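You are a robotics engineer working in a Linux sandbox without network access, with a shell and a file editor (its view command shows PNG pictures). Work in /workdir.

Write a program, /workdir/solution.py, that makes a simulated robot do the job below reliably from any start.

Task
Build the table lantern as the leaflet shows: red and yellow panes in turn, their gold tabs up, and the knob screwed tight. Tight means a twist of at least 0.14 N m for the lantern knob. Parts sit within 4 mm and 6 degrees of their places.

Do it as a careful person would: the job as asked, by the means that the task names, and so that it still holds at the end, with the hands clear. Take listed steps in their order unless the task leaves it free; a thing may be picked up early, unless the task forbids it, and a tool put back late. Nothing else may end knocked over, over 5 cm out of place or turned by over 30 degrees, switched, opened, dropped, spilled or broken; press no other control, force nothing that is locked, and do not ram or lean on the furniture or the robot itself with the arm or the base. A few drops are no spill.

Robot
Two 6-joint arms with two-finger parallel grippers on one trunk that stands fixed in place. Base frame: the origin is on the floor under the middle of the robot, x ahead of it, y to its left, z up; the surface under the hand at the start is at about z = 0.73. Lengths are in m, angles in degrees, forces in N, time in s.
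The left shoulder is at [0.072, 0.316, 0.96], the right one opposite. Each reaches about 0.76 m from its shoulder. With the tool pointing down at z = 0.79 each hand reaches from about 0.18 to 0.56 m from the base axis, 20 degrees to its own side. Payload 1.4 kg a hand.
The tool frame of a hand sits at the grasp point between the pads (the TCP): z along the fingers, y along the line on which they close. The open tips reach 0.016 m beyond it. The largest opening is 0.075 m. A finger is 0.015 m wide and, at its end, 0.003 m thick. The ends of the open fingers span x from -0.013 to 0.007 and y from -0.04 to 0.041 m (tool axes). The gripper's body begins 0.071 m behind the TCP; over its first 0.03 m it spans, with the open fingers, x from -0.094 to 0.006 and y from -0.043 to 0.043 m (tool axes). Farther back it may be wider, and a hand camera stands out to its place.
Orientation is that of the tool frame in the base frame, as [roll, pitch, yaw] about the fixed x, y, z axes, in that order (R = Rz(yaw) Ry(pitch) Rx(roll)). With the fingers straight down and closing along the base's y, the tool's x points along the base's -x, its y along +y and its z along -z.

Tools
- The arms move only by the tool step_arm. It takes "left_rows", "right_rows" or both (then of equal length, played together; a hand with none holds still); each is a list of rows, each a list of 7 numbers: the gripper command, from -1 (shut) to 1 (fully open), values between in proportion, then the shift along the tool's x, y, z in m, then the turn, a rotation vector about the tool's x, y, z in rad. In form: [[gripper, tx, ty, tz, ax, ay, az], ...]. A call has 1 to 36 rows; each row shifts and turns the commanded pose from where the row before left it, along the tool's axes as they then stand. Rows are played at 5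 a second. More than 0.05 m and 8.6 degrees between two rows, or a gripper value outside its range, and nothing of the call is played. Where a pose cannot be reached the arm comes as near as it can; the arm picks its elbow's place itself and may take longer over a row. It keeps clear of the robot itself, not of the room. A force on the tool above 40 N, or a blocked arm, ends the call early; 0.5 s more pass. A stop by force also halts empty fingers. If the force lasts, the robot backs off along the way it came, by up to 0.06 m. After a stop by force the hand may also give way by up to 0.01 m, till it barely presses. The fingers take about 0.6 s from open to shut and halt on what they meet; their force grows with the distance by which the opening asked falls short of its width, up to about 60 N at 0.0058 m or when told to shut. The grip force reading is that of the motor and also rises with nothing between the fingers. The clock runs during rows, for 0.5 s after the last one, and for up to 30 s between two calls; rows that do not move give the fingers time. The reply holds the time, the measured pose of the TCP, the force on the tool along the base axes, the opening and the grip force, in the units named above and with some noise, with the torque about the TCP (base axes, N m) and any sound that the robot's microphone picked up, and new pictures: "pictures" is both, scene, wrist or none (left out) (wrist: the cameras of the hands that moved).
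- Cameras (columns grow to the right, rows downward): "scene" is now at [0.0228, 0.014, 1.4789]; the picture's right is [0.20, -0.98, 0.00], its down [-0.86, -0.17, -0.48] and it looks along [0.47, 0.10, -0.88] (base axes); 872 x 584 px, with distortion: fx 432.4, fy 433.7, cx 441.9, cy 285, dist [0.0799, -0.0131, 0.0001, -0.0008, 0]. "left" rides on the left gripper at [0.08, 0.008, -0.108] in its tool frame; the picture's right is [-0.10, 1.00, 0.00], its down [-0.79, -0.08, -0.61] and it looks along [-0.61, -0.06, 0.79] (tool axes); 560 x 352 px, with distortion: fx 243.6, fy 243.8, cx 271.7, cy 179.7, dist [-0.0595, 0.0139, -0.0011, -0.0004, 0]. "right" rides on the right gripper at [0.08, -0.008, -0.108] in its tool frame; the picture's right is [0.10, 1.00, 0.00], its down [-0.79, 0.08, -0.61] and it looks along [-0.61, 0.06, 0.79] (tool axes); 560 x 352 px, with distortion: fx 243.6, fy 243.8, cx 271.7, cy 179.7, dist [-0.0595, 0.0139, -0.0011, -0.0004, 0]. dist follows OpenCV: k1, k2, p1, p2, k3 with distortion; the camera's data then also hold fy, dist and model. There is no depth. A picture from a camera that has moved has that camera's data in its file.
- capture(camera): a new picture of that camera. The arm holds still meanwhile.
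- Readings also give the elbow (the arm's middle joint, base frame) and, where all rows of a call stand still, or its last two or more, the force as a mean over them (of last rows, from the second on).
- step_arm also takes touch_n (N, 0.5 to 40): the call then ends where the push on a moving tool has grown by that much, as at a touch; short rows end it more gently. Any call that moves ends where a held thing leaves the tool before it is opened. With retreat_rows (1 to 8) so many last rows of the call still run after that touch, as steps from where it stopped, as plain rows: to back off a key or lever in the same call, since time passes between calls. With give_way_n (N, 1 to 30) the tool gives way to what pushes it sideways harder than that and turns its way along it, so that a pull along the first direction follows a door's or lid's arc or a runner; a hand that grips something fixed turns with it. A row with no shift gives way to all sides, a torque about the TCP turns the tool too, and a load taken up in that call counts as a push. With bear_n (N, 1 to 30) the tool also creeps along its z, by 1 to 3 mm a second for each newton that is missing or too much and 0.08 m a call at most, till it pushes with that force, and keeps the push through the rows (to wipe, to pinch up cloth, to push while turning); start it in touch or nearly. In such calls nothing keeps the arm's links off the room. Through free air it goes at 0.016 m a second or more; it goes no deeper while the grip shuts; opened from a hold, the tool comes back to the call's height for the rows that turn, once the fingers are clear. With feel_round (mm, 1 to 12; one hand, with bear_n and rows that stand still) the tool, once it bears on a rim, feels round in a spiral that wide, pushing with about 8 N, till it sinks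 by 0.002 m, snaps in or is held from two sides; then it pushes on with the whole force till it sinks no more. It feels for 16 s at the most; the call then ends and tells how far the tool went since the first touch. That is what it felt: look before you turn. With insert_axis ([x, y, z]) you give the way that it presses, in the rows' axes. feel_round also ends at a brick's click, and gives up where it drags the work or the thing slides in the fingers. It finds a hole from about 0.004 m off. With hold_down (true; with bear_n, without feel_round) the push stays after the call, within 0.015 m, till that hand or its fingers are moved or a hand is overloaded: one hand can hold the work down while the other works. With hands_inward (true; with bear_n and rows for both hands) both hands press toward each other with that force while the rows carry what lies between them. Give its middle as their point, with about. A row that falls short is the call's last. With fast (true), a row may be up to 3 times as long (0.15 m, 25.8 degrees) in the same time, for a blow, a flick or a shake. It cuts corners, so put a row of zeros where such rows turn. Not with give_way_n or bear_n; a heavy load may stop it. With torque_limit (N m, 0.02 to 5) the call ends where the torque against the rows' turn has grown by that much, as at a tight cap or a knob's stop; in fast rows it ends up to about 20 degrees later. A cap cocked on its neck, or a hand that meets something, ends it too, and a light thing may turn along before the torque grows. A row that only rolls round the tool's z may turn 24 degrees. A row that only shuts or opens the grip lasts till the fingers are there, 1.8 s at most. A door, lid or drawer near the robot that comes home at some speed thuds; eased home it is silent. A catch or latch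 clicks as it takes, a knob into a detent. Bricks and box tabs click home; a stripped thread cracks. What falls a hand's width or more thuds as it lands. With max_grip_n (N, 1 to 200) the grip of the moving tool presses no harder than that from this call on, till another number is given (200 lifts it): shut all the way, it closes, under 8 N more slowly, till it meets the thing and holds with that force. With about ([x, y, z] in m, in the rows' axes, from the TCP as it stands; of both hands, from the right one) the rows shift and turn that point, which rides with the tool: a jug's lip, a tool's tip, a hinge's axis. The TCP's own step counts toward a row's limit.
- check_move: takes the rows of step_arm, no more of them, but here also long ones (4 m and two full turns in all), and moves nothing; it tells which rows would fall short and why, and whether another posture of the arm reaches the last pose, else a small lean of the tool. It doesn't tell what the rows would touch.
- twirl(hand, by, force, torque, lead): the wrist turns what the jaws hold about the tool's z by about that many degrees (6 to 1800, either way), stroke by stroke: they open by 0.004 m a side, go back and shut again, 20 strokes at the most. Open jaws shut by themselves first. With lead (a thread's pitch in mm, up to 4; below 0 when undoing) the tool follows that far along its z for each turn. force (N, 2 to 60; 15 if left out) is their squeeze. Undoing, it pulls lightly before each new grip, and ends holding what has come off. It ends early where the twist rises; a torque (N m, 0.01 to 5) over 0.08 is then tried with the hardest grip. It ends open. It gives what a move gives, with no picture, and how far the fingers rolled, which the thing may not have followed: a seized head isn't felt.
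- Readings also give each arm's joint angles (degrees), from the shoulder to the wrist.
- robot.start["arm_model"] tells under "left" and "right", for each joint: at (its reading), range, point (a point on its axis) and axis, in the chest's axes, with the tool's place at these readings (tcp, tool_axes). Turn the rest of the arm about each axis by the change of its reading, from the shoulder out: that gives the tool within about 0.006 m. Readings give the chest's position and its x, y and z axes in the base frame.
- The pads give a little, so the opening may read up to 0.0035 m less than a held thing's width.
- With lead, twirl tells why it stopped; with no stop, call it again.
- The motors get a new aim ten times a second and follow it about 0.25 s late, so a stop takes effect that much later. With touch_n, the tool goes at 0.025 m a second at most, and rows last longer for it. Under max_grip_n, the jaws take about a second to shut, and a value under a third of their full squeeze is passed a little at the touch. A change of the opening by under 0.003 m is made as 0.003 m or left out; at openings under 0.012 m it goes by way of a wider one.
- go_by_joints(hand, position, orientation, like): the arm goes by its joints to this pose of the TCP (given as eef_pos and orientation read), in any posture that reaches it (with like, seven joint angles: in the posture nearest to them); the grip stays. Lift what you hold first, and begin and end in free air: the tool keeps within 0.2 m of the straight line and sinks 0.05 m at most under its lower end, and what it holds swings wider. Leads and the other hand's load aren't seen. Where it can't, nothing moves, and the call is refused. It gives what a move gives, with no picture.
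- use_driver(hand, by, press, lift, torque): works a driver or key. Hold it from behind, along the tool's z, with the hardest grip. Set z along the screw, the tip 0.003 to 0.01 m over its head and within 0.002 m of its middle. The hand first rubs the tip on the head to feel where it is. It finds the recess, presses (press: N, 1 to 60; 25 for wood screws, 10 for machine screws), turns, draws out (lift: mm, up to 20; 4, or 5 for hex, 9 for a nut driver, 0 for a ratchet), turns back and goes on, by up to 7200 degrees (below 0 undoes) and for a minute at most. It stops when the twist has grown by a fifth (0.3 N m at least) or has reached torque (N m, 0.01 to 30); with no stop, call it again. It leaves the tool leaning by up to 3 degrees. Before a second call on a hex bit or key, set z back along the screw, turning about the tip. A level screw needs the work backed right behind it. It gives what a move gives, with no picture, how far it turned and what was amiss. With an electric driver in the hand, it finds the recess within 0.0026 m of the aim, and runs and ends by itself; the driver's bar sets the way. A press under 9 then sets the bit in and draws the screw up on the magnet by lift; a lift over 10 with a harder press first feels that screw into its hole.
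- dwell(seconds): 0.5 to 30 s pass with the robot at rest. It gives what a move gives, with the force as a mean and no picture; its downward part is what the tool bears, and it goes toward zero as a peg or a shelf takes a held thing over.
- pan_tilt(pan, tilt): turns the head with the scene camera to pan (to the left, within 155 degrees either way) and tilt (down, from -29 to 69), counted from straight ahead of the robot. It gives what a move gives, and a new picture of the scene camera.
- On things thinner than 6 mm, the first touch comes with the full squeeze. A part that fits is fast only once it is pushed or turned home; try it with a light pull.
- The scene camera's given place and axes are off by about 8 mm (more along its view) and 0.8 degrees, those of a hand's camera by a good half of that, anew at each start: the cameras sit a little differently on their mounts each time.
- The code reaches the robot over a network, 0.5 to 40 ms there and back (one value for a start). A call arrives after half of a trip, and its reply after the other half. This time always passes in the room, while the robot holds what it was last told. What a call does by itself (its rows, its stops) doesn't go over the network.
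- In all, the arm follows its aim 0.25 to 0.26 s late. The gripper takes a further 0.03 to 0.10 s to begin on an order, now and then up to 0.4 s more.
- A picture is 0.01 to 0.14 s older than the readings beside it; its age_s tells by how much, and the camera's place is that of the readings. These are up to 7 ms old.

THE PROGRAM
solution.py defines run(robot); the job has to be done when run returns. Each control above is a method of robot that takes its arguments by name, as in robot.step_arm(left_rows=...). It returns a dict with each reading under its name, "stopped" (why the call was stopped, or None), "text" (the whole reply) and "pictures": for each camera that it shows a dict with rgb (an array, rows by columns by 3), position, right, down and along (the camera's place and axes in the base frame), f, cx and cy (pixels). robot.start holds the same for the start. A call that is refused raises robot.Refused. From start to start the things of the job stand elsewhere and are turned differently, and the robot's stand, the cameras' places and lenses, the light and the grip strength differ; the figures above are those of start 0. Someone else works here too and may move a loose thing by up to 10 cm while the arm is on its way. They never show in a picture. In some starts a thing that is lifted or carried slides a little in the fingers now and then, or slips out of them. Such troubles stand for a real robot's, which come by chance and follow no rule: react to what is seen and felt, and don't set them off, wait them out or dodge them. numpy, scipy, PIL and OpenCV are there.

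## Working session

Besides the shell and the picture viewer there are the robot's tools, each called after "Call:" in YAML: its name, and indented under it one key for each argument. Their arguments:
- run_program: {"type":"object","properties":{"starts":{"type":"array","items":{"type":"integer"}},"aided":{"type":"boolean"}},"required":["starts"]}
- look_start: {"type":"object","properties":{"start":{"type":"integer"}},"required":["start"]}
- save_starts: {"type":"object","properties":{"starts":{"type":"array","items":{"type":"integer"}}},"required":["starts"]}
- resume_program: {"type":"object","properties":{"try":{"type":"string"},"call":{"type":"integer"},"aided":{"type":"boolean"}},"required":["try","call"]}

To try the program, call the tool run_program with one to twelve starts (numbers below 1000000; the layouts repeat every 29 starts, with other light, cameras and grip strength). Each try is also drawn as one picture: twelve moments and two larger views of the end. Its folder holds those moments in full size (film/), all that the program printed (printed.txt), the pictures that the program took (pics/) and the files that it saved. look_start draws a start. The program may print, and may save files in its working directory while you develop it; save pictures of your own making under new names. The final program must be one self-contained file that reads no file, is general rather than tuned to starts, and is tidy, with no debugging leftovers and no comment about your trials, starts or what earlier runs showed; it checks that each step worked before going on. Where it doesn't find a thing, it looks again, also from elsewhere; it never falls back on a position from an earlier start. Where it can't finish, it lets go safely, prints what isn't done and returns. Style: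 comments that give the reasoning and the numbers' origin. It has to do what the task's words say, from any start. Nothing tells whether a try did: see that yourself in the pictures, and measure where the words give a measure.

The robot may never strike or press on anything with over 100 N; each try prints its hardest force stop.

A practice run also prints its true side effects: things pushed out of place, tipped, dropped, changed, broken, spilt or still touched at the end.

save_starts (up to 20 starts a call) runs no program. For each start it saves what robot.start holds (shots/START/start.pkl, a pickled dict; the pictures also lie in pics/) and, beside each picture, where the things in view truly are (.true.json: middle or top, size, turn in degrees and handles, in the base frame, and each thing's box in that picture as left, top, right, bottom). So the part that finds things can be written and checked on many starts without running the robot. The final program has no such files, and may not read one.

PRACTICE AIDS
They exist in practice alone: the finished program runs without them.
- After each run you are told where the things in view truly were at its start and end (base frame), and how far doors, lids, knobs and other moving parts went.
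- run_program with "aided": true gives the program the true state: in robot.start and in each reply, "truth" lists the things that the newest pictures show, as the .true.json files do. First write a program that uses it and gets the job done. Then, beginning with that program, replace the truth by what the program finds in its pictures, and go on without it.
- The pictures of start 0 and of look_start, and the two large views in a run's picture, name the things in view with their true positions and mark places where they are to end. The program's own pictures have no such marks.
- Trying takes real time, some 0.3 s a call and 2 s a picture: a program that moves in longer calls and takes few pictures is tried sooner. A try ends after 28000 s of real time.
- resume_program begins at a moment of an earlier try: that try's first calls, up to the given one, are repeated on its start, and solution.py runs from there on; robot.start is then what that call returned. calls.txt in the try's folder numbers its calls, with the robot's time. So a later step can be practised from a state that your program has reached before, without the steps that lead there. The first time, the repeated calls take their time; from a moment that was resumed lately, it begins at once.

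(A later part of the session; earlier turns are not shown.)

```bash
cd /workdir; ls; wc -l src/*; cat build.sh; ls runs | tail -30
```

```text
build.sh
dev
pics
runs
shots
solution.py
src
src_v1
src_v2
src_v3
src_v4
src_v5
src_v6
src_v7
start0
view
   111 src/a_head.py
   131 src/b_shape.py
   198 src/c_parts.py
   190 src/d_view.py
    72 src/e_a_kin.py
    91 src/e_parts_how.py
   176 src/f_belief.py
   114 src/g_arm.py
   278 src/h_eyes.py
   283 src/i_moves.py
   251 src/j_hands.py
   377 src/k_job.py
  2272 total
#!/bin/sh
# build.sh            -> final solution.py ; build.sh EXP -> with dev hooks and dev/EXP.py
cd /workdir
if [ -z "$1" ]; then cat src/*.py > solution.py; else cat src/*.py dev/hooks.py $(for e in "$@"; do echo dev/$e.py; done) > solution.py; fi
python3 -c "import ast;ast.parse(open('solution.py').read())" && wc -l solution.py
029_start4
029_start5
030_start1
030_start10
030_start3
030_start7
031_start7
032_start35
032_start38
032_start42
032_start46
033_start62
033_start64
033_start67
033_start71
033_start72
033_start76
033_start77
033_start83
034_start29
034_start30
034_start31
034_start32
034_start34
034_start37
034_start39
034_start40
034_start41
034_start44
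034_start93
```

```bash
cd /workdir; cat src/j_hands*
```

```text
# ---------------------------------------------------------------- taking, fitting and setting down

# hold: the tool's pose in the part's frame; goal: which of the goals on offer.
Plan = namedtuple('Plan', 'arm grip hold goal')


class Hands(Moves):
    """Picks parts up and brings them into their seats or onto the table."""

    # The corners of the hand that come nearest to the table: fingertips, body, camera.
    KEEL = mm((6, 0, 15), (-7, 0, 15), (-94, 0, -65), (92, 0, -95), (111, 0, -120))
    LEAD_IN = 15 * MM       # a part is brought to this height over its first touch

    # ------------------------------------------------------------ choosing how

    def ease(self, arm, grip, poses, heights):
        """How well an arm can have each hold on a part at these poses and heights, in radians; -inf: not at all."""
        tools = poses[..., None, :, :] @ grip.holds
        true = inv(arm.shift()) @ tools
        room = np.min([arm.linkage.room(arm.linkage.joints(backed(true, h)) - arm.errors[0]) for h in heights], axis=0)
        lowest = (tools[..., 2, :3] @ self.KEEL.T).min(axis=-1) + tools[..., 2, 3] + heights[0]
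        able = (room > 2 * DEG) & (lowest > TABLE + 1.5 * MM) & (np.abs(tools[..., 2, 1]) < 0.6)
        lean = np.abs(np.arccos(-tools[..., 2, 2].clip(-1, 1)) - grip.tilt * DEG)
        return np.where(able, np.minimum(room, 15 * DEG) + 0.1 * room - 0.25 * lean, -np.inf)

    def ways(self, thing, T):
        """(arm, grip, ease of each hold) for taking a thing that stands at T (... x 4 x 4, all upright or all lying)."""
        grips = thing.kind.grips if T[..., 2, 2].mean() > 0.7 else thing.kind.side_grips
        return [(arm, grip, self.ease(arm, grip, T, (0, thing.kind.rise))) for arm in self.arms for grip in grips]

    def present_ways(self, thing):
        """The ways to take a thing as it stands now; a thing in the hand stays there."""
        if thing.parent in self.arms:
            return [(thing.parent, thing.parent.holding._replace(holds=inv(thing.T)[None]), np.array([20 * DEG]))]
        return [(arm, grip._replace(holds=grip.holds[take > -np.inf]), take[take > -np.inf]) for arm, grip, take in self.ways(thing, thing.world())]

    def heights(self, thing):
        """The heights over its seat at which a part must be within reach."""
        joint = thing.kind.joint
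        return np.linspace(joint.rest, joint.entry + self.LEAD_IN, 3)

    def prospect(self, ways, goals, heights):
        """The ease of the best way to one of the goals, by reach alone."""
        return np.max([np.minimum(take, self.ease(arm, grip, goals, heights).max(axis=-2)).max(axis=-1, initial=-np.inf)
                       for arm, grip, take in ways], axis=0)

    def choose(self, thing, goals, heights, worth=0):
        """The plan that leaves the joints most room and the hand clear at both ends, or None."""
        options = []
        for arm, grip, take in self.present_ways(thing):
            put = self.ease(arm, grip, goals, heights)
            merits = np.minimum(take, put) + 0.3 * (take + put) + np.reshape(worth, (-1, 1))
            # What has been tried in vain counts for less each time.
            for hold in [hold for tried, hold in thing.tries if tried is arm]:
                merits -= 8 * DEG * np.exp(-((grip.holds - hold)[:, :3, :3] ** 2).sum(axis=(1, 2)) / (20 * DEG) ** 2)
            options += [(merits[goal, hold], Plan(arm, grip, grip.holds[hold], goal)) for goal, hold in np.argwhere(np.isfinite(merits))]
        points, rooms = self.fixtures(thing), {}

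        def room(plan, T, heights):
            tool = T @ plan.hold
            key = (plan.arm, plan.grip.opening, heights[-1], (tool.round(3) + 0.0).tobytes())
            if key not in rooms:
                rooms[key] = min(self.clearance(plan.arm, plan.arm.joints_for(backed(tool, h)), points, plan.grip.opening, False)
                                 for h in heights)
            return rooms[key]

        # Up to 8 mm, each millimetre of room for the hand counts like a degree and a half of the joints'.
        best, best_merit = None, -np.inf
        for merit, plan in sorted(options, key=lambda option: -option[0]):
            if merit < best_merit or len(rooms) > 1200:
                break
            at_take = 8 * MM if thing.parent is plan.arm else room(plan, thing.world(), np.linspace(0, thing.kind.rise, 3))
            if at_take > 0.5 * MM:
                both = np.minimum([at_take, room(plan, goals[plan.goal], heights)], 8 * MM)
                merit -= 1.5 * DEG * (16 - both.sum() / MM)
                if both.min() > 0.5 * MM and merit > best_merit:
                    best, best_merit = plan, merit
        return best

    def free_poses(self, thing, rest, step, turns):
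        """Poses in which a thing can rest on the table clear of all others, with these headings."""
        corners = apply(rest, thing.shape.corners)
        places = self.grid(step, 0)
        poses = np.array([pose(place, turn * Z) for place in places[places[:, 0] < 0.62] for turn in turns])
        others = self.fixtures(thing)
        rim = corners[ConvexHull(corners[:, :2]).vertices]
        rim = np.vstack([rim, (rim + np.roll(rim, 1, axis=0)) / 2, rim / 2])
        rims = rim @ poses[:, :3, :3].transpose(0, 2, 1) + poses[:, None, :3, 3]
        clear = cKDTree(others[others[:, 2] < TABLE + 0.2, :2]).query(rims[..., :2], distance_upper_bound=0.02)[0].min(axis=1) > 15 * MM
        on_top = (np.abs(apply(inv(self.table), rims)[..., :2]) < TABLE_SIZE / 2 - 10 * MM).all(axis=(1, 2))
        return poses[clear & on_top] @ rest

    # ------------------------------------------------------------ doing it

    def marks(self):
        """The large things at rest, by which the cameras keep their bearings."""
        return [thing for thing in self.things[:6] if thing.parent not in self.arms]

    def confirm(self, cameras, things):
        """Looks at the things and at the large ones around; one that is not there ends the step."""
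        seen = self.look(cameras, [mark for mark in self.marks() if mark not in things] + things)
        for thing in things:
            if seen[thing] is False:
                raise Trouble('the %s is not where it was' % thing.name, thing)
        return seen

    def inspect(self, arm, things):
        """Looks with the hand's own camera, which cannot judge distance well, and with the two others across it."""
        return self.confirm([self.other(arm).camera, arm.camera, self.head], things)

    def post(self, arm, thing, hold, poses, heights):
        """Posts the other arm clear of this one's work at the poses, where it sees the last from the side."""
        stops = [raised(T, h) for T in poses for h in (0, heights[-1], 70 * MM)]
        busy = [body for T in stops for body in arm.bodies(arm.joints_for(T @ hold), 60 * MM) + [(thing.shape, T)]]
        target = poses[-1][:3, 3] + (heights[-1] + 0.01) * Z
        tips = thing.kind.joint.points if thing.kind.joint else TIP
        wanted = [point for h in mm(-8, 5, 20) for point in apply(raised(poses[-1], heights[-1] + h), tips)]
        return self.watch(self.other(arm), target, 25 * DEG, yaw_of(poses[-1] @ hold), busy, wanted)

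    def fetch(self, thing, plan, goal, heights):
        """Takes a thing, unless it is in the hand, and holds it over the goal, with the other hand looking on."""
        arm = plan.arm
        posted = self.post(arm, thing, plan.hold, [thing.world(), goal], heights)
        if not posted:
            self.park(self.other(arm))
        if thing.parent is not arm:
            self.take(thing, plan)
        self.travel(arm, raised(goal, heights[-1]) @ inv(thing.T))
        if not posted:
            self.post(arm, thing, plan.hold, [goal], heights)

    def take(self, thing, plan):
        arm, grip, hold, _ = plan
        holder = [thing.parent] if thing.parent else []
        thing.tries = thing.tries + [(arm, hold)]
        self.open_jaws(arm, grip.opening)
        self.travel(arm, backed(thing.world() @ hold, thing.kind.rise))
        # Many like pictures from afar share their errors, and leave the filter surer than it should be.
        self.belief.loosen(thing.block, 0.5 * thing.play)
        seen = self.confirm([arm.camera], holder + [thing])[thing]
        self.line(arm, backed(thing.world() @ hold, 25 * MM))
        if not self.confirm([arm.camera], holder + [thing])[thing] and not seen:
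            raise Trouble('the %s does not show clearly' % thing.name, thing)
        self.line(arm, thing.world() @ hold, 5 * MM)
        self.settle(arm, thing.world() @ hold, mm((0, -20, 8), (0, 20, 8)), 1.2 * MM)
        self.relax(arm)
        self.shut_jaws(arm, grip.squeeze)
        # The pads give about a millimetre.
        if abs(arm.gap + 1.2 * MM - grip.width) > 3 * MM:
            self.open_jaws(arm, grip.opening)
            raise Trouble('the fingers did not close on the %s' % thing.name, thing)
        rise = thing.kind.joint.entry + self.LEAD_IN if thing.parent in self.family(self.foot) else thing.kind.rise
        self.grasped(thing, plan)
        self.line(arm, (raised if holder else backed)(arm.world(), rise), 4 * MM)

    def grasped(self, thing, plan):
        """Notes that a thing is in the hand. The pads centre it and square it to themselves, but it may pivot between them."""
        arm, grip, hold, _ = plan
        thing.haunts = [(thing.parent, thing.T)] if thing.parent else []
        arm.holding, arm.span, arm.weight = grip, arm.gap, thing.kind.weight
        # This frame has y across the pads and z along the thing.
        jaws = pose(apply(hold, PAD[:3, 3]), np.c_[np.cross(hold[:3, 1], Z), hold[:3, 1], Z])
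        thing.pass_to(arm, doubt([.5, 4, .5], [4, 1.5, 4 if grip.contact == FACES else 1], jaws),
                      doubt([3, 0, 3], [7 * (grip.contact == BALL), 7, 2 * (grip.contact < FACES)], jaws))
        set_by_pads = [1, 3, 5][:grip.contact]
        jacobian = np.zeros((len(set_by_pads), Belief.SIZE))
        jacobian[:, thing.block] = adjoint(inv(jaws))[set_by_pads]
        self.belief.learn(jacobian, -jacobian[:, thing.block] @ step_between(inv(hold), thing.T),
                          np.diag(spread(0.3, [.5, 0, .4])[set_by_pads] ** 2))

    def let_go(self, arm):
        """Opens the hand on a thing that already counts as resting, and lifts it clear."""
        arm.weight = 0.0
        self.relax(arm)
        self.open_jaws(arm, arm.holding.opening)
        self.line(arm, backed(arm.world(), 30 * MM), 5 * MM)
        self.back_off(arm)

    def put_down(self, thing, goal):
        arm = thing.parent
        self.inspect(arm, [thing])
        # Aimed a little under the table, the soft arm gives the load up to it.
        self.line(arm, raised(goal, -1 * MM - 0.4 * MM * arm.weight) @ inv(thing.T), 3 * MM, free=False)
        thing.lay(pose([*thing.world()[:2, 3], goal[2, 3]], goal[:3, :3]), 3, 3)
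        self.let_go(arm)
        self.inspect(arm, [thing])

    def sink(self, thing, base, seat):
        """Lowers a part toward its seat as long as it goes; True if it gets there.

        Pressed hard onto a rim, a leaning tool skids off. So each step asks for little more than the
        part has reached, and only the middle of a long way, where it is guided, is gone in strides.
        """
        arm, joint = thing.parent, thing.kind.joint

        def height():
            return (inv(base.world() @ seat) @ thing.world())[2, 3]

        push = 0.0
        while height() > joint.rest + 1 * MM:
            before = height()
            if before > joint.entry - 2 * MM:
                way = before - joint.entry + 4 * MM
                self.follow(arm, [arm.q + share * (way + push) * arm.stoop(thing.world()[:3, 3])[0] for share in (0.3, 0.6, 0.8, 1)])
                through = height() < joint.entry - 2 * MM
            else:
                way = min(np.clip(min(2 * (joint.entry - before), before - 16 * MM), 6 * MM, 40 * MM), before - joint.rest + 1.5 * MM)
                self.line(arm, raised(base.world() @ seat, before - way - push) @ inv(thing.T), max(2 * MM, way / 8), free=False)
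                through = height() < before - 0.4 * way
            # Friction alone may hold the arm up by 5 mm. So much more is only 1 to 2 N, and tells that from a rim.
            if push and not through:
                break
            push = 0.0 if through else 5 * MM
        return height() < joint.rest + 2.5 * MM

    def insert(self, thing, base, seat):
        """Brings a held part into its seat on the base, and lets go once the cameras see it there.

        Each joint that moves lands 0.3 degrees off, which is 2 mm at the tip. So the part is lined up on the arc
        that the shoulder alone will lower it along, and the other joints stand still until it has entered.
        """
        arm, joint = thing.parent, thing.kind.joint

        def aim(height):
            mouth = raised(base.world() @ seat, joint.entry - 0.5 * MM)
            change, way = arm.stoop(mouth[:3, 3])
            return arm.world(arm.joints_for(mouth @ inv(thing.T)) - height * change), way

        thing.haunts = thing.haunts[:1] + [(base, seat)]
        self.inspect(arm, [base, thing])
        # The cameras are least sure along the hand's line of sight, so a miss is followed by tries along it.
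        for offset in mm(0, 0, 1.3, -1.3, 2.5, -2.5):
            self.line(arm, aim(5 * MM)[0], 4 * MM)
            self.inspect(arm, [base, thing])
            T, way = aim(4 * MM)
            self.settle(arm, pose(offset * heading(yaw_of(T))) @ T, apply(thing.T, joint.points), joint.tolerance, way)
            for _ in range(2):
                if not self.sink(thing, base, seat):
                    break
                # A part that is pushed up in the fingers, or passes beside its seat, lets the hand sink all the same.
                self.inspect(arm, [base, thing])
                x, y, z = (inv(base.world() @ seat) @ thing.world())[:3, 3]
                if z < joint.rest + 2.5 * MM and np.hypot(x, y) < 6 * MM:
                    thing.seat(base, seat)
                    self.let_go(arm)
                    self.inspect(arm, [base, thing])
                    return
            self.belief.loosen(thing.block, 0.1 * thing.slip)
        raise Trouble('the %s does not go into its seat' % thing.name)
```

```bash
cd /workdir; cat src/k_job*
```

```text
# ---------------------------------------------------------------- the job

class Job(Hands):
    """The leaflet's steps: foot, candle, six posts, crown, six panes in turn, roof, knob."""

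    BOSS = 86.5 * MM        # on the roof: where the knob comes home
    TURNING = Grip(grasps(mm(0, 0, 11.5), [0], [35]), 28 * MM, 38 * MM, 20, 35)
    SWINGS = np.arange(63, -64, -7) * DEG       # a stroke, clockwise from above: the thread is right-handed
    FIRM = 55               # N: the grip for the last strokes

    def __init__(self, robot):
        super().__init__(robot)
        self.stages = [[self.candle], self.posts, [self.crown], self.panes, [self.roof], [self.knob]]
        self.idle_twists = [0.1]        # N m: the wrist's friction, as read while the knob runs free
        self.tight = False

    # ------------------------------------------------------------ seats

    def seats(self, part):
        """What a part sits on, and its seats there (seats x the turns in which it fits each)."""
        base, places, count = {
            'candle': (self.foot, [pose(FLOOR * Z)], 24),
            'post': (self.foot, raised(np.array(SOCKETS), FLOOR + 0.5 * MM), 24),
            'crown': (self.foot, [pose(CROWN * Z)], 6),
            'pane': (self.crown, raised(np.array(SLOTS), FLOOR - CROWN), 2),
            'roof': (self.crown, [pose(4 * MM * Z)], 6),
            'knob': (self.roof, [pose(92 * MM * Z)], 24)}[part.name]
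        return base, np.array(places)[:, None] @ spins(count)

    def seat_of(self, part):
        """Which seat a part is seen to sit in, well within the task's 4 mm and 6 degrees, or None."""
        base, seats = self.seats(part)
        for index, turns in enumerate(seats if part.parent is base and not part.lost else []):
            for seat in turns:
                step = step_between(seat, part.T)
                step[2] = max(step[2], 0)       # it cannot be lower than its seat
                if np.linalg.norm(step[:3]) < 3 * MM and np.linalg.norm(step[3:5 + bool(part.kind.period)]) < 4.5 * DEG:
                    return index
        return None

    def yellow_panes(self):
        """Green over red is about 0.25 on a red pane and 0.75 on a yellow one, and there are three of each."""
        for slant in (45, -45, 0, 60, -60, 20):
            votes = {pane: np.clip((np.array(pane.tints) - 0.52) / 0.1, -1, 1).sum() / (len(pane.tints) + 10) for pane in self.panes}
            ranked = sorted(votes, key=votes.get)
            if votes[ranked[3]] - votes[ranked[2]] > 0.5:
                return ranked[3:]
            # In the rack, only a slanting view gets past the neighbours.
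            pane = min(ranked[2:4], key=lambda pane: len(pane.tints))
            self.peer(pane.middle(), (55 - abs(slant) / 3) * DEG, yaw_of(pane.world()) + slant * DEG)
        raise Trouble('the panes do not show as three red and three yellow')

    def pane_orders(self, loose, free, crowns):
        """The orders of the free slots that give the loose panes their colours in turn, and the ease of each move (orders x panes x crowns)."""
        yellow, done = self.yellow_panes(), [(pane, pane.fitted - 1) for pane in self.panes if pane.fitted]
        orders = [order for order in itertools.permutations(free)
                  if len({(pane in yellow) ^ k % 2 for pane, k in [*zip(loose, order), *done]}) == 1]
        if not orders:
            raise Trouble('the colours of the panes are not in turn')
        goals, eases = crowns[:, None, None] @ self.seats(loose[0])[1][:, :1], []
        for pane in loose:
            ways = []
            for (arm, grip, take), turn in itertools.product(self.present_ways(pane), spins(2)):
                # Leaning outward by over 42 degrees, the hand would have its camera down among the panes opposite.
                holds = turn @ grip.holds
                ways.append((arm, grip._replace(holds=holds), take - 30 * DEG * (holds[:, 1, 2] > np.sin(42 * DEG))))
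            eases.append(self.prospect(ways, goals, self.heights(pane)[::2]))
        return orders, np.maximum(eases, -1)[np.arange(len(loose)), :, np.array(orders)]

    def choices(self, parts):
        """(part, seat) pairs still to do, the best first.

        The hand's camera hangs low behind the fingers, so it takes the nearest parts first and fills the farthest seats first.
        """
        base, seats = self.seats(parts[0])
        loose = [part for part in parts if not part.fitted]
        arm = min(self.arms, key=lambda arm: np.linalg.norm(arm.linkage.base - loose[0].world()[:3, 3]))
        loose.sort(key=lambda part: (part.parent not in self.arms, part.parent is not base,
                                     np.linalg.norm(part.world()[:2, 3] - arm.linkage.base[:2])))
        free = sorted(set(range(len(seats))) - {part.fitted - 1 for part in parts},
                      key=lambda k: -np.linalg.norm((base.world() @ seats[k, 0])[:2, 3] - arm.linkage.base[:2]))
        pairs = [(part, k) for k in free for part in loose]
        if parts is self.panes:
            orders, eases = self.pane_orders(loose, free, base.world()[None])
            ranked = sorted(zip(orders, eases[:, :, 0]), key=lambda entry: sorted(entry[1]), reverse=True)
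            # A move that needs the hand to lean far outward is made first, while the slots opposite are empty.
            pairs = list(dict.fromkeys((loose[i], order[i]) for order, ease in ranked for i in np.argsort(ease > -10 * DEG, kind='stable')))
        # A part in the hand, or one that hangs on the lantern, comes before all others.
        urgent = loose[0].parent in self.arms or loose[0].parent is base
        return [(part, k) for part, k in pairs if part is loose[0] or not urgent]

    # ------------------------------------------------------------ the steps

    def get_ready(self):
        """Finds everything with the head, then lets each hand's camera learn where its arm truly is."""
        self.survey(self.find_table(), self.head)
        self.seek(self.foot)
        for arm, thing in [(self.left, self.rack), (self.right, self.crown)]:
            for target in [self.foot, thing] if thing in self.known() else [self.foot]:
                if self.watch(arm, target.world()[:3, 3] + 0.05 * Z, 55 * DEG):
                    self.survey(self.picture(arm.camera), arm.camera)
            self.park(arm)
        for thing in self.things:
            if thing is not self.leaflet:
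                self.seek(thing)

    def convenience(self, feet):
        """For each pose of the foot, the ease of the hardest thing to be done on it."""
        places = {self.foot: feet}
        eases = []
        for parts in self.stages:
            base, seats = self.seats(parts[0])
            goals = places[base][:, None, None] @ seats
            places[parts[0]] = goals[:, 0, 0]
            if parts[0] is self.knob:
                eases.append(np.max([self.stroke(arm, goals[:, 0, 0, :3, 3])[1] for arm in self.arms], axis=0))
                continue
            if parts is self.panes:
                eases.append(self.pane_orders(parts, range(6), places[base])[1].min(axis=1).max(axis=0))
                continue
            ways = [(arm, grip, take.max(axis=0)) for arm, grip, take in self.ways(parts[0], np.array([part.world() for part in parts]))]
            if not parts[0].kind.period:        # round parts: one turn in the seat stands for all, with any heading of the hand
                goals = goals[:, :, :1]
                ways = [(arm, grip, take.max()) for arm, grip, take in ways]
            eases.append(self.prospect(ways, goals, self.heights(parts[0])[::2]).min(axis=1))
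        return np.maximum(eases, -10 * DEG).min(axis=0)

    def place_foot(self):
        """Where the lantern would stand out of easy reach, its foot is first set nearer, by as little as will do."""
        foot = self.foot
        self.seek(foot)
        now = -np.inf if foot.parent else self.convenience(foot.world()[None])[0]
        if now > 3 * DEG:
            return
        goals = self.free_poses(foot, EYE, 15 * MM, yaw_of(foot.world()) + np.arange(-24, 25, 12) * DEG)
        shifts = np.linalg.norm(goals[:, :2, 3] - foot.world()[:2, 3], axis=1)
        goals, shifts = goals[shifts < 0.18], shifts[shifts < 0.18]
        worth = np.minimum(self.convenience(goals), 8 * DEG)
        plan = self.choose(foot, goals, (0, 25 * MM), np.where(worth > now + 1.5 * DEG, 10 * (worth - 0.3 * shifts), -np.inf))
        if plan:
            self.fetch(foot, plan, goals[plan.goal], (0, 25 * MM))
            self.put_down(foot, goals[plan.goal])

    def shunt(self, part, goals=None):
        """Lays a part on the table, where given so that it can next be brought to one of the goals."""
        options = []
        for rest in part.kind.rests:
            upright = tilt_of(rest) < 1 * DEG
            turns = np.arange(0, part.kind.period or 1 if upright else 360, 20) * DEG
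            poses = self.free_poses(part, rest, 40 * MM, turns)
            # The way should be short, and end well away from the lantern.
            shift, aside = (np.linalg.norm(poses[:, :2, 3] - thing.world()[:2, 3], axis=1) for thing in (part, self.foot))
            worth = 3 * np.minimum(aside, 0.26) - 0.5 * shift
            if goals is not None and len(poses):
                worth += 2 * np.maximum(self.prospect(self.ways(part, poses), goals, self.heights(part)), -30 * DEG)
            options.append((poses, worth))
        poses, worth = map(np.concatenate, zip(*options))
        plan = self.choose(part, poses, (0, 25 * MM), worth)
        if not plan:
            raise Trouble('no hand can handle the %s where it is' % part.name)
        self.fetch(part, plan, poses[plan.goal], (0, 25 * MM))
        self.put_down(part, poses[plan.goal])

    def free_knob(self):
        """The knob comes last. Where the lantern will by then bar the way to it, it is laid elsewhere beforehand."""
        self.seek(self.knob)
        self.examine(self.knob)
        now = self.belief.save()
        for parts in self.stages[:-1]:
            base, seats = self.seats(parts[0])
            for part, turns in zip(parts, seats):
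                part.seat(base, turns[0])
        goals = self.roof.world() @ self.seats(self.knob)[1][0]
        barred = self.knob.parent or not self.choose(self.knob, self.knob.world()[None], (0, 25 * MM))
        self.belief.restore(now)
        if barred:
            self.shunt(self.knob, goals)

    def examine(self, part):
        """Which end of a lying part is which shows only from near."""
        if tilt_of(part.world()) > 45 * DEG and not part.parent:
            picture = self.peer(part.middle())
            if picture and not self.find(*picture, part):
                raise Trouble('the %s does not show from near' % part.name, part)

    def add_one(self, parts):
        """Fits one more of these parts."""
        if self.survey(self.picture(self.head), self.head):
            self.take_stock()
        base, seats = self.seats(parts[0])
        for thing in [base] + parts:
            self.seek(thing)
        if self.count_in(parts):
            return
        for _ in range(3):
            for part in parts:
                self.examine(part)
            choices = self.choices(parts)
            for part, k in choices:
                goals = base.world() @ seats[k]
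                plan = self.choose(part, goals, self.heights(part))
                if plan:
                    self.fetch(part, plan, goals[plan.goal], self.heights(part))
                    self.insert(part, base, seats[k, plan.goal])
                    if not self.count_in([part]):
                        raise Trouble('the %s does not sit right' % part.name)
                    return
            part, k = choices[0]
            self.shunt(part, base.world() @ seats[k])
        raise Trouble('the %s cannot be brought within reach of its seat' % part.name)

    def count_in(self, parts):
        """Ticks off those that are newly seen in their seats; True if there are any."""
        newly = [part for part in parts if not part.fitted and self.seat_of(part) is not None]
        for part in newly:
            part.fitted = 1 + self.seat_of(part)
            part.slip = doubt([2, 2, 0], [0, 0, 2])     # the lantern's top sways on its posts
        if self.roof in newly:
            # From here on only the stud matters, and the whole roof's outline would place it a millimetre off.
            self.roof.shape = roof_shape(whole=False)
            self.belief.loosen(self.roof.block, doubt([1, 1, 0.5], 0))
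        return bool(newly)

    # ------------------------------------------------------------ screwing the knob down

    def stroke(self, arm, centres):
        """For a knob at these places: the heading in the middle of a stroke, and the ease of that stroke."""
        out = np.arctan2(centres[:, 1] - arm.linkage.base[1], centres[:, 0] - arm.linkage.base[0])
        stops = [(0, swing) for swing in self.SWINGS[::3]] + [(KINDS['knob'].rise, 0)]
        knobs = np.array([[pose(centre + height * Z, (middle + swing) * Z) for height, swing in stops] for centre, middle in zip(centres, out)])
        return out, self.ease(arm, self.TURNING, knobs, [0]).min(axis=(1, 2))

    def screw(self):
        """Turns the knob stroke by stroke. The hand cannot point straight down this high, so it leans and swings round."""
        knob, hold = self.knob, self.TURNING.holds[0]
        arm = max(self.arms, key=lambda arm: self.stroke(arm, knob.world()[None, :3, 3])[1][0])
        middle, = self.stroke(arm, knob.world()[None, :3, 3])[0]
        at, lead = len(self.SWINGS) // 2, np.zeros(3)

        def tools(shift=0 * Z):
            return np.array([pose(knob.world()[:3, 3] + shift, (middle + swing) * Z) @ hold for swing in self.SWINGS])

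        self.park(self.other(arm))
        self.open_jaws(arm, 50 * MM)
        self.travel(arm, tools(knob.kind.rise * Z)[at])
        self.confirm([arm.camera, self.head], [self.roof, knob])
        self.line(arm, tools()[at], 5 * MM)
        for _ in range(40):
            # The swing back ends off by much the same each time.
            self.trace(arm, tools(lead)[at::-1])
            lead -= 0.6 * (arm.world() @ inv(hold) - knob.world())[:3, 3]
            self.belief.loosen(knob.block, doubt([.1, .1, .4], 0))
            self.confirm([arm.camera], [self.roof, knob])
            self.settle(arm, tools()[0], PAD[None, :3, 3], 1.5 * MM)
            # Until the thread has taken, the hand bears down a little.
            proud = knob.T[2, 3] - self.BOSS
            at = self.turn(arm, tools(-1 * MM * (proud > 4.3 * MM) * Z), proud < 1.7 * MM)
            self.relax(arm)
            self.open_jaws(arm, self.TURNING.opening)
            if self.tight:
                self.trace(arm, tools()[np.linspace(at, len(self.SWINGS) // 2, 10).round().astype(int)])
                self.line(arm, raised(arm.world(), knob.kind.rise), 5 * MM)
                return
        raise Trouble('the knob does not come tight')

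    def turn(self, arm, path, firm):
        """Grips the knob and leads the hand along the path until the knob is tight; returns how far it got.

        A light grip lets the knob centre itself, but at 0.0075 N m for each newton it would slip before
        the knob is tight. So near the end the grip is firm, and the twist is felt every few degrees.
        The wrist's friction wanders by 0.06 N m, so the twist is taken well over the task's 0.14 N m.
        """
        self.shut_jaws(arm, self.FIRM if firm else self.TURNING.squeeze)
        if abs(arm.gap + 1.2 * MM - self.TURNING.width) > 3 * MM:
            raise Trouble('the fingers did not close on the knob')
        at, strain = 0, 0.0
        while at < len(path) - 1 and not self.tight:
            stretch = path[at:at + (10 if not firm else 3 if strain < 0.05 else 2)]
            self.trace(arm, stretch)
            at += len(stretch) - 1
            before, strain = strain, arm.twist - np.median(self.idle_twists)
            self.tight = firm and (strain > 0.27 or min(before, strain) > 0.21)
            if not firm:
                self.idle_twists.append(arm.twist)
                if strain > 0.08:
                    firm = True
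                    self.shut_jaws(arm, self.FIRM)
        return at

    # ------------------------------------------------------------ when something goes wrong

    def seek(self, thing):
        """Looks for a lost thing with the hands' cameras all over the table, beginning where it was last."""
        places = self.grid(0.2, 0.1)
        for place in sorted(places[places[:, 0] < 0.75], key=lambda place: np.linalg.norm(place - thing.world()[:3, 3])):
            if thing in self.known():
                return
            self.peer(place)
        if thing not in self.known():
            raise Trouble('the %s is nowhere to be seen' % thing.name)

    def withdraw(self):
        """Brings both arms to rest from wherever a step has left them."""
        for arm in self.arms:
            self.sync(arm)
            if arm.grip == -1 and not self.held(arm):
                self.open_jaws(arm, min(arm.gap + 12 * MM, JAW_SPAN))
            self.back_off(arm)
        for arm in sorted(self.arms, key=lambda arm: abs(arm.world()[1, 3])):
            self.park(arm)

    def take_stock(self, suspect=None):
        """Clears the head's view and looks everything over; what is not where it was counts as lost until it is found."""
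        self.withdraw()
        view = self.picture(self.head)
        missing = self.survey(view, self.head)
        if suspect and suspect.parent in self.arms:
            self.belief.loosen(suspect.block, 4 * suspect.slip)
        elif suspect and not suspect.astray() and suspect.root() not in missing:
            # What carries it may have been shifted, and a rack looks much the same one bay off.
            place = suspect.middle()
            self.find(view, self.head, suspect.root())
            if not suspect.fitted and np.linalg.norm(suspect.middle() - place) < 8 * MM:
                # The head sees it where a hand did not, so a hand has to look once more.
                suspect.mirages = suspect.mirages + [place]
                missing.append(suspect)
        for thing in missing:
            thing.lose()
        self.survey(view, self.head)

    def attempt(self, step, *arguments):
        """Does a step, taking stock and trying again up to four times."""
        suspect = None
        for tries in range(5):
            try:
                if tries:
                    self.take_stock(suspect)
                return step(*arguments)
            except (Trouble, self.robot.Refused) as trouble:
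                print('Trouble:', trouble)
                suspect = getattr(trouble, 'suspect', None)
        raise Trouble('a step failed five times')

    def build(self):
        for arm in self.arms:
            self.see_fingers(arm, View(self.robot.start['pictures'][arm.side]))
        self.attempt(self.withdraw)
        self.attempt(self.get_ready)
        self.attempt(self.place_foot)
        self.attempt(self.free_knob)
        for parts in self.stages:
            while not all(part.fitted for part in parts):
                self.attempt(self.add_one, parts)
        self.attempt(self.screw)

    def finish(self):
        """Lays down whatever is still in a hand, and parks."""
        for arm in self.arms:
            if self.held(arm):
                self.shunt(self.held(arm))
        self.withdraw()

    def undone(self):
        names = [part.name for parts in self.stages for part in parts if not part.fitted]
        return ['fit %d x %s' % (names.count(name), name) for name in dict.fromkeys(names)] + ['screw the knob tight'] * (not self.tight)


def run(robot):
    job = Job(robot)
    for task in (job.build, lambda: job.attempt(job.finish)):
        try:
            task()
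        except Trouble as trouble:
            print('Giving up:', trouble)
    print('Not done: ' + ', '.join(job.undone()) if job.undone() else 'The lantern is built and its knob is tight.')
```

```bash
cd /workdir; cat src/f_belief* src/g_arm*
```

```text
# ---------------------------------------------------------------- what is known, and how well

FIXED = np.zeros((6, 6))


class Belief:
    """One Kalman filter over the errors of all things, cameras and arms.

    The readings are off by up to 6 degrees and the fits are about a millimetre wide, so every
    picture serves both to place the things in it and to calibrate the arm that took it.
    """

    SIZE = 220

    def __init__(self):
        self.cover = np.zeros((self.SIZE, self.SIZE))
        self.members = []

    def enrol(self, member, cover):
        start = self.members[-1].block.stop if self.members else 0
        member.block = slice(start, start + len(cover))
        self.members.append(member)
        self.loosen(member.block, cover)

    def save(self):
        return self.cover.copy(), [dict(vars(member)) for member in self.members]

    def restore(self, saved):
        self.cover = saved[0].copy()
        for member, values in zip(self.members, saved[1]):
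            vars(member).update(values)

    def loosen(self, block, cover):
        self.cover[block, block] += cover

    def recast(self, block, jacobian):
        """Makes a block's errors a linear function of all present errors."""
        self.cover[block] = jacobian @ self.cover
        self.cover[:, block] = self.cover @ jacobian.T

    def learn(self, jacobian, surprise, noise):
        shared = self.cover @ jacobian.T
        gain = np.linalg.solve(jacobian @ shared + noise, shared.T).T
        self.cover -= gain @ shared.T
        self.cover = (self.cover + self.cover.T) / 2
        for member in self.members:
            member.correct(gain[member.block] @ surprise)


class Thing:
    """A part, a holder or a camera, posed in its parent: the room (None), another thing or an arm."""

    def __init__(self, belief, name, shape=None, parent=None, T=EYE, cover=FIXED):
        self.belief, self.name, self.shape, self.parent, self.T = belief, name, shape, parent, T
        self.slip = FIXED       # how it may be found shifted without warning
        self.lost = False
        belief.enrol(self, cover)

    def put(self, parent, T, cover, slip=FIXED):
        """Gives it a new pose that owes nothing to the old one."""
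        self.parent, self.T, self.slip, self.lost = parent, T, slip, False
        self.belief.recast(self.block, np.zeros((6, Belief.SIZE)))
        self.belief.loosen(self.block, cover)

    def pass_to(self, parent, cover, slip):
        """Gives it a new parent where it stands; cover is what the change may do to its pose."""
        T = self.world()
        self.belief.recast(self.block, adjoint(inv(T)) @ (self.jacobian() - parent.jacobian()))
        self.belief.loosen(self.block, cover)
        self.parent, self.T, self.slip = parent, inv(parent.world()) @ T, slip

    def world(self):
        return self.parent.world() @ self.T if self.parent else self.T

    def jacobian(self):
        """Its motion in the room's axes for each error in the filter."""
        J = self.parent.jacobian() if self.parent else np.zeros((6, Belief.SIZE))
        J[:, self.block] = adjoint(self.world())
        return J

    def correct(self, step):
        self.T = nudge(self.T, step)


def edge_slopes(view, T, points, normals):
    """How far each edge point moves across its edge, in pixels, for each small step of the pose."""
    seen = apply(T, points)
    pixels = view.project(seen)
    slope = np.stack([((view.project(seen + 1e-5 * axis) - pixels) * normals).sum(axis=1) for axis in T[:3, :3].T], axis=1) / 1e-5
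    return np.c_[slope, np.cross(points, slope)]


class Fit:
    """The pose of a shape in a picture, found near a forecast T whose covariance is `cover`."""

    def __init__(self, view, shape, T, cover, hiders):
        self.view, self.forecast = view, T
        self.cover = cover + doubt(0.05, 0.02)
        self.step, self.information = np.zeros(6), np.zeros((6, 6))
        self.share = self.length = 0.0
        points, tangents = visible_edges(view, shape, T, hiders)
        if len(points) < 15:
            return
        _, normals, lengths = edge_pixels(view, T, points, tangents)
        slopes = edge_slopes(view, T, points, normals)
        blur = np.percentile(np.sqrt(((slopes @ self.cover) * slopes).sum(axis=1)), 90)
        if blur > 1.2:
            self.search(points, normals, lengths, blur)
            points, tangents = visible_edges(view, shape, self.pose(), hiders)
        if len(points) >= 15:
            self.refine(points, tangents)

    def pose(self):
        return nudge(self.forecast, self.step)

    def search(self, points, normals, lengths, blur):
        """Breeds random poses toward the best overlap with ever sharper edge maps."""
        random = np.random.default_rng(0)
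        chosen = np.argsort(random.random(len(points)) / np.minimum(lengths, 2.5))[:240]
        points, normals = points[chosen], normals[chosen]
        root = np.linalg.cholesky(self.cover)
        draws = random.normal(size=(int(min(400 * blur, 5000)), 6))
        draws[0] = 0
        for reach, kept in [(9, 100), (9, 60), (5, 40), (5, 30), (3, 30), (3, 20), (1, 20), (1, 10)]:
            if reach > 1.5 * blur + 1.5:
                continue
            steps = draws @ root.T
            turned = points @ Rotation.from_rotvec(steps[:, 3:]).as_matrix().transpose(0, 2, 1)
            pixels = self.view.project(apply(self.forecast, turned + steps[:, None, :3]).astype(np.float32))
            score = self.view.edge_score(pixels, normals[None], reach).mean(axis=1) - 0.003 * (draws ** 2).sum(axis=1)
            best = draws[np.argsort(-score)[:kept]]
            a, b, c = best[random.integers(kept, size=(3, 500))]
            draws = np.vstack([best, a + 0.6 * (b - c)])
        self.step = root @ draws[0]

    def refine(self, points, tangents):
        """Draws each edge point to the nearest edge in the picture, by robust least squares.

        Blur and gloss shift all edges toward the dark by up to half a pixel. That shift is fitted
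        too, for on a slender part it would pass for several millimetres of distance.
        """
        prior, bias = np.linalg.inv(self.cover), 0.0
        for reach in (3, 2.5, 2, 2, 1.5, 1.5):
            T = self.pose()
            pixels, normals, lengths = edge_pixels(self.view, T, points, tangents)
            distance, strength, lighter = self.view.nearest_edges(pixels, normals, reach)
            slopes = edge_slopes(self.view, T, points, normals)
            lengths = np.minimum(lengths, 2.5)
            # Neighbouring points err alike, so each 2.5 pixels of edge count with an error of 1 pixel.
            miss = distance - bias * lighter
            weight = strength * lengths / 2.5 / (1 + (4 * miss / reach) ** 2)
            to_bias = weight * lighter / (weight @ lighter ** 2 + 1 / 0.4 ** 2)
            weighted = slopes.T * weight - np.outer(slopes.T @ (weight * lighter), to_bias)
            self.information = weighted @ slopes
            change = np.linalg.solve(self.information + prior, weighted @ distance - prior @ self.step)
            self.step, bias = self.step + change, to_bias @ (distance - slopes @ change)
        self.bias = bias
        self.seen = points[strength > 0.2]
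        self.length = lengths.sum()
        self.share = lengths[(np.abs(miss) < 0.7) & (strength > 0.2)].sum() / self.length

    def reading(self):
        """What the picture alone says: the step from the forecast, and its covariance."""
        faint = 1e-4 * np.linalg.inv(self.cover)
        noise = np.linalg.inv(self.information + faint)
        step = self.step + noise @ np.linalg.solve(self.cover, self.step)
        # Shading and small errors of the shapes leave an outline off by 0.3 mm and 0.3 pixels, however
        # long it is. That tells most on the distance and the tilt, which are judged by its size.
        middle = self.seen.mean(axis=0)
        sight = middle - inv(self.pose())[:3, 3]
        size = np.linalg.norm(np.cross(self.seen - middle, unit(sight)), axis=1).mean()
        error = np.hypot(0.3 * MM, 0.3 * np.linalg.norm(sight) / self.view.focal[0])
        depth = np.r_[sight * error / size, 0, 0, 0]
        return step, noise + np.outer(depth, depth) + doubt(0.3, 0.6 * error / size / DEG, pose(middle))


# ---------------------------------------------------------------- the arms

def euler_pose(place, angles):
    return pose(place, Rotation.from_euler('xyz', angles, degrees=True).as_matrix())


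def read_pose(reply, side):
    return euler_pose(reply[side + '_eef_pos'], reply[side + '_orientation'])


class Arm:
    """An arm as it truly stands, given its readings and the errors learnt so far."""

    # Errors of the six joints, in degrees: prior mean and spread, from fits of pictures to readings.
    # The rows multiply: 1, the gravity torque (N m), its sign, the last direction of travel, and 1
    # again for a rest that holds only while the posture changes little.
    ERRORS = np.array([[0, 0, 0, 1.5, 0, 0], [0, .047, .02, .35, .6, 0], [0, 0, 0, .1, .1, 0],
                       [-.15, -.045, 0, -.03, -.06, -.07], [0, 0, 0, 0, 0, 0]]) * DEG
    SPREADS = np.array([[.7, .7, .7, 2.2, 2.2, 2.2], [0, .03, .04, .2, .4, 0], [0, 0, 0, .1, .1, .05],
                        [.05, .04, .03, .04, .05, .06], [.08, .08, .08, .12, .15, .15]]) * DEG
    MASSES = [0, 1.3, 0.9, 0.45, 0.4, 0.7]      # kg, carried beyond each joint
    STIFFNESS = np.array([80, 80, 110, 14, 10, 10])      # N m / rad, from pressing on the table
    LINKS = [link_shape(264, 38, 38), link_shape(252, 35, 70), link_shape(74, 35, 70)]
    WRIST = wrist_shape()

    def __init__(self, belief, start, side):
        self.belief, self.side = belief, side
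        self.linkage = Linkage(start, side)
        self.base = Thing(belief, 'base', T=pose(self.linkage.base + mm(5, 0, 0), -0.6 * DEG * Y), cover=doubt([6, 4, 4], [.4, .6, .3]))
        self.errors = self.ERRORS.copy()
        belief.enrol(self, np.diag(self.SPREADS.ravel() ** 2))
        self.command = read_pose(start, side)
        self.q = self.linkage.joints(self.command)
        self.gap, self.grip, self.twist = start[side + '_finger_gap'], 1.0, 0.0
        self.travel = np.zeros(6)
        self.holding, self.span, self.weight = None, 0.0, 0.0      # of a held thing: its Grip, the gap on it, its weight
        # How far the command has to lead a joint that moves backward or forward; refined in use.
        self.lead = np.array([[-.25, -.6, -.58, -.46, -.38, -.4], [.25, .47, .5, .38, .38, .4]]) * DEG
        self.mount = inv(self.command) @ View(start['pictures'][side]).read
        self.camera = Thing(belief, side, parent=self, T=self.mount, cover=doubt([3, 2.5, 4.5], 0.35))

    def factors(self, q, travel):
        T, points, axes = self.linkage.frames(q)
        ends = np.concatenate([points[..., 1:, :], T[..., None, :3, 3]], axis=-2)
        moments = (points + ends) / 2 * np.c_[self.MASSES]
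        beyond = np.cumsum(moments[..., ::-1, :], axis=-2)[..., ::-1, :] - points * np.c_[np.cumsum(self.MASSES[::-1])[::-1]]
        torque = (np.cross(beyond, -9.81 * Z) * axes).sum(axis=-1)
        return np.stack(np.broadcast_arrays(1.0, torque, np.tanh(torque / 0.05), travel, 1.0), axis=-2)

    def bent(self, q, travel=None):
        """True joint angles for read ones."""
        return q + (self.factors(q, self.travel if travel is None else travel) * self.errors).sum(axis=-2)

    def sag(self, q):
        """The joints' give under each newton that hangs from the tool, with the sign that makes up for it."""
        T, points, axes = self.linkage.frames(q)
        return np.cross(axes, T[:3, 3] - points)[:, 2] / self.STIFFNESS

    def friction(self, q):
        """Each joint's friction against its usual one: the shoulder's grows with the torque on it, some 5.5 N m."""
        torque = abs(self.factors(q, self.travel)[1, 1]) + self.weight * abs(self.sag(q)[1]) * self.STIFFNESS[1]
        return np.array([1, (2.1 + torque) / 7.6, 1, 1, 1, 1])

    def stoop(self, place):
        """The change of the joints, by the shoulder alone, that lowers a place by 1 m; and the way that the place takes."""
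        _, points, axes = self.linkage.frames(self.q)
        way = np.cross(axes[1], place - points[1])
        return -np.eye(6)[1] / way[2], unit(way)

    def shift(self):
        return self.base.T @ pose(-self.linkage.base)

    def world(self, q=None):
        return self.shift() @ self.linkage.tool(self.bent(self.q if q is None else q))

    def joints_for(self, T, travel=None):
        """The readings at which the tool is truly at T (... x 4 x 4)."""
        q = true = self.linkage.joints(inv(self.shift()) @ T)
        for _ in range(2):
            q = q + true - self.bent(q, travel)
        return q

    def jacobian(self):
        _, points, axes = self.linkage.frames(self.bent(self.q))
        twists = adjoint(self.shift()) @ np.c_[np.cross(points, axes), axes].T
        J = self.base.jacobian()
        J[:, self.block] = np.hstack([twists * factor for factor in self.factors(self.q, self.travel)])
        return J

    def correct(self, step):
        self.errors = self.errors + step.reshape(self.errors.shape)

    def moved(self, path):
        """Takes note of joint readings passed on the way, the last being the present one."""
        change = np.linalg.norm(path[-1] - self.q)
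        for q in path:
            self.travel = np.clip(self.travel + (q - self.q) / (0.25 * DEG), -1, 1)
            self.q = q
        kept, rest = np.exp(-change / (40 * DEG)), slice(self.block.stop - 6, self.block.stop)
        self.errors[-1] *= kept
        self.belief.cover[rest] *= kept
        self.belief.cover[:, rest] *= kept
        self.belief.loosen(rest, np.diag(self.SPREADS[-1] ** 2) * (1 - kept ** 2))

    def bodies(self, q=None, gap=None):
        """(shape, pose in the room) of the jaws, the wrist and the three links."""
        T, points, axes = self.linkage.frames(self.bent(self.q if q is None else q))
        places = [T, T]
        for a, b in zip(points[1:4], points[2:5]):
            places.append(pose(a, np.c_[np.cross(axes[1], unit(b - a)), axes[1], unit(b - a)]))
        shapes = [jaw_shape(round((self.gap if gap is None else gap) / MM)), self.WRIST] + self.LINKS
        return [(shape, self.shift() @ place) for shape, place in zip(shapes, places)]
```

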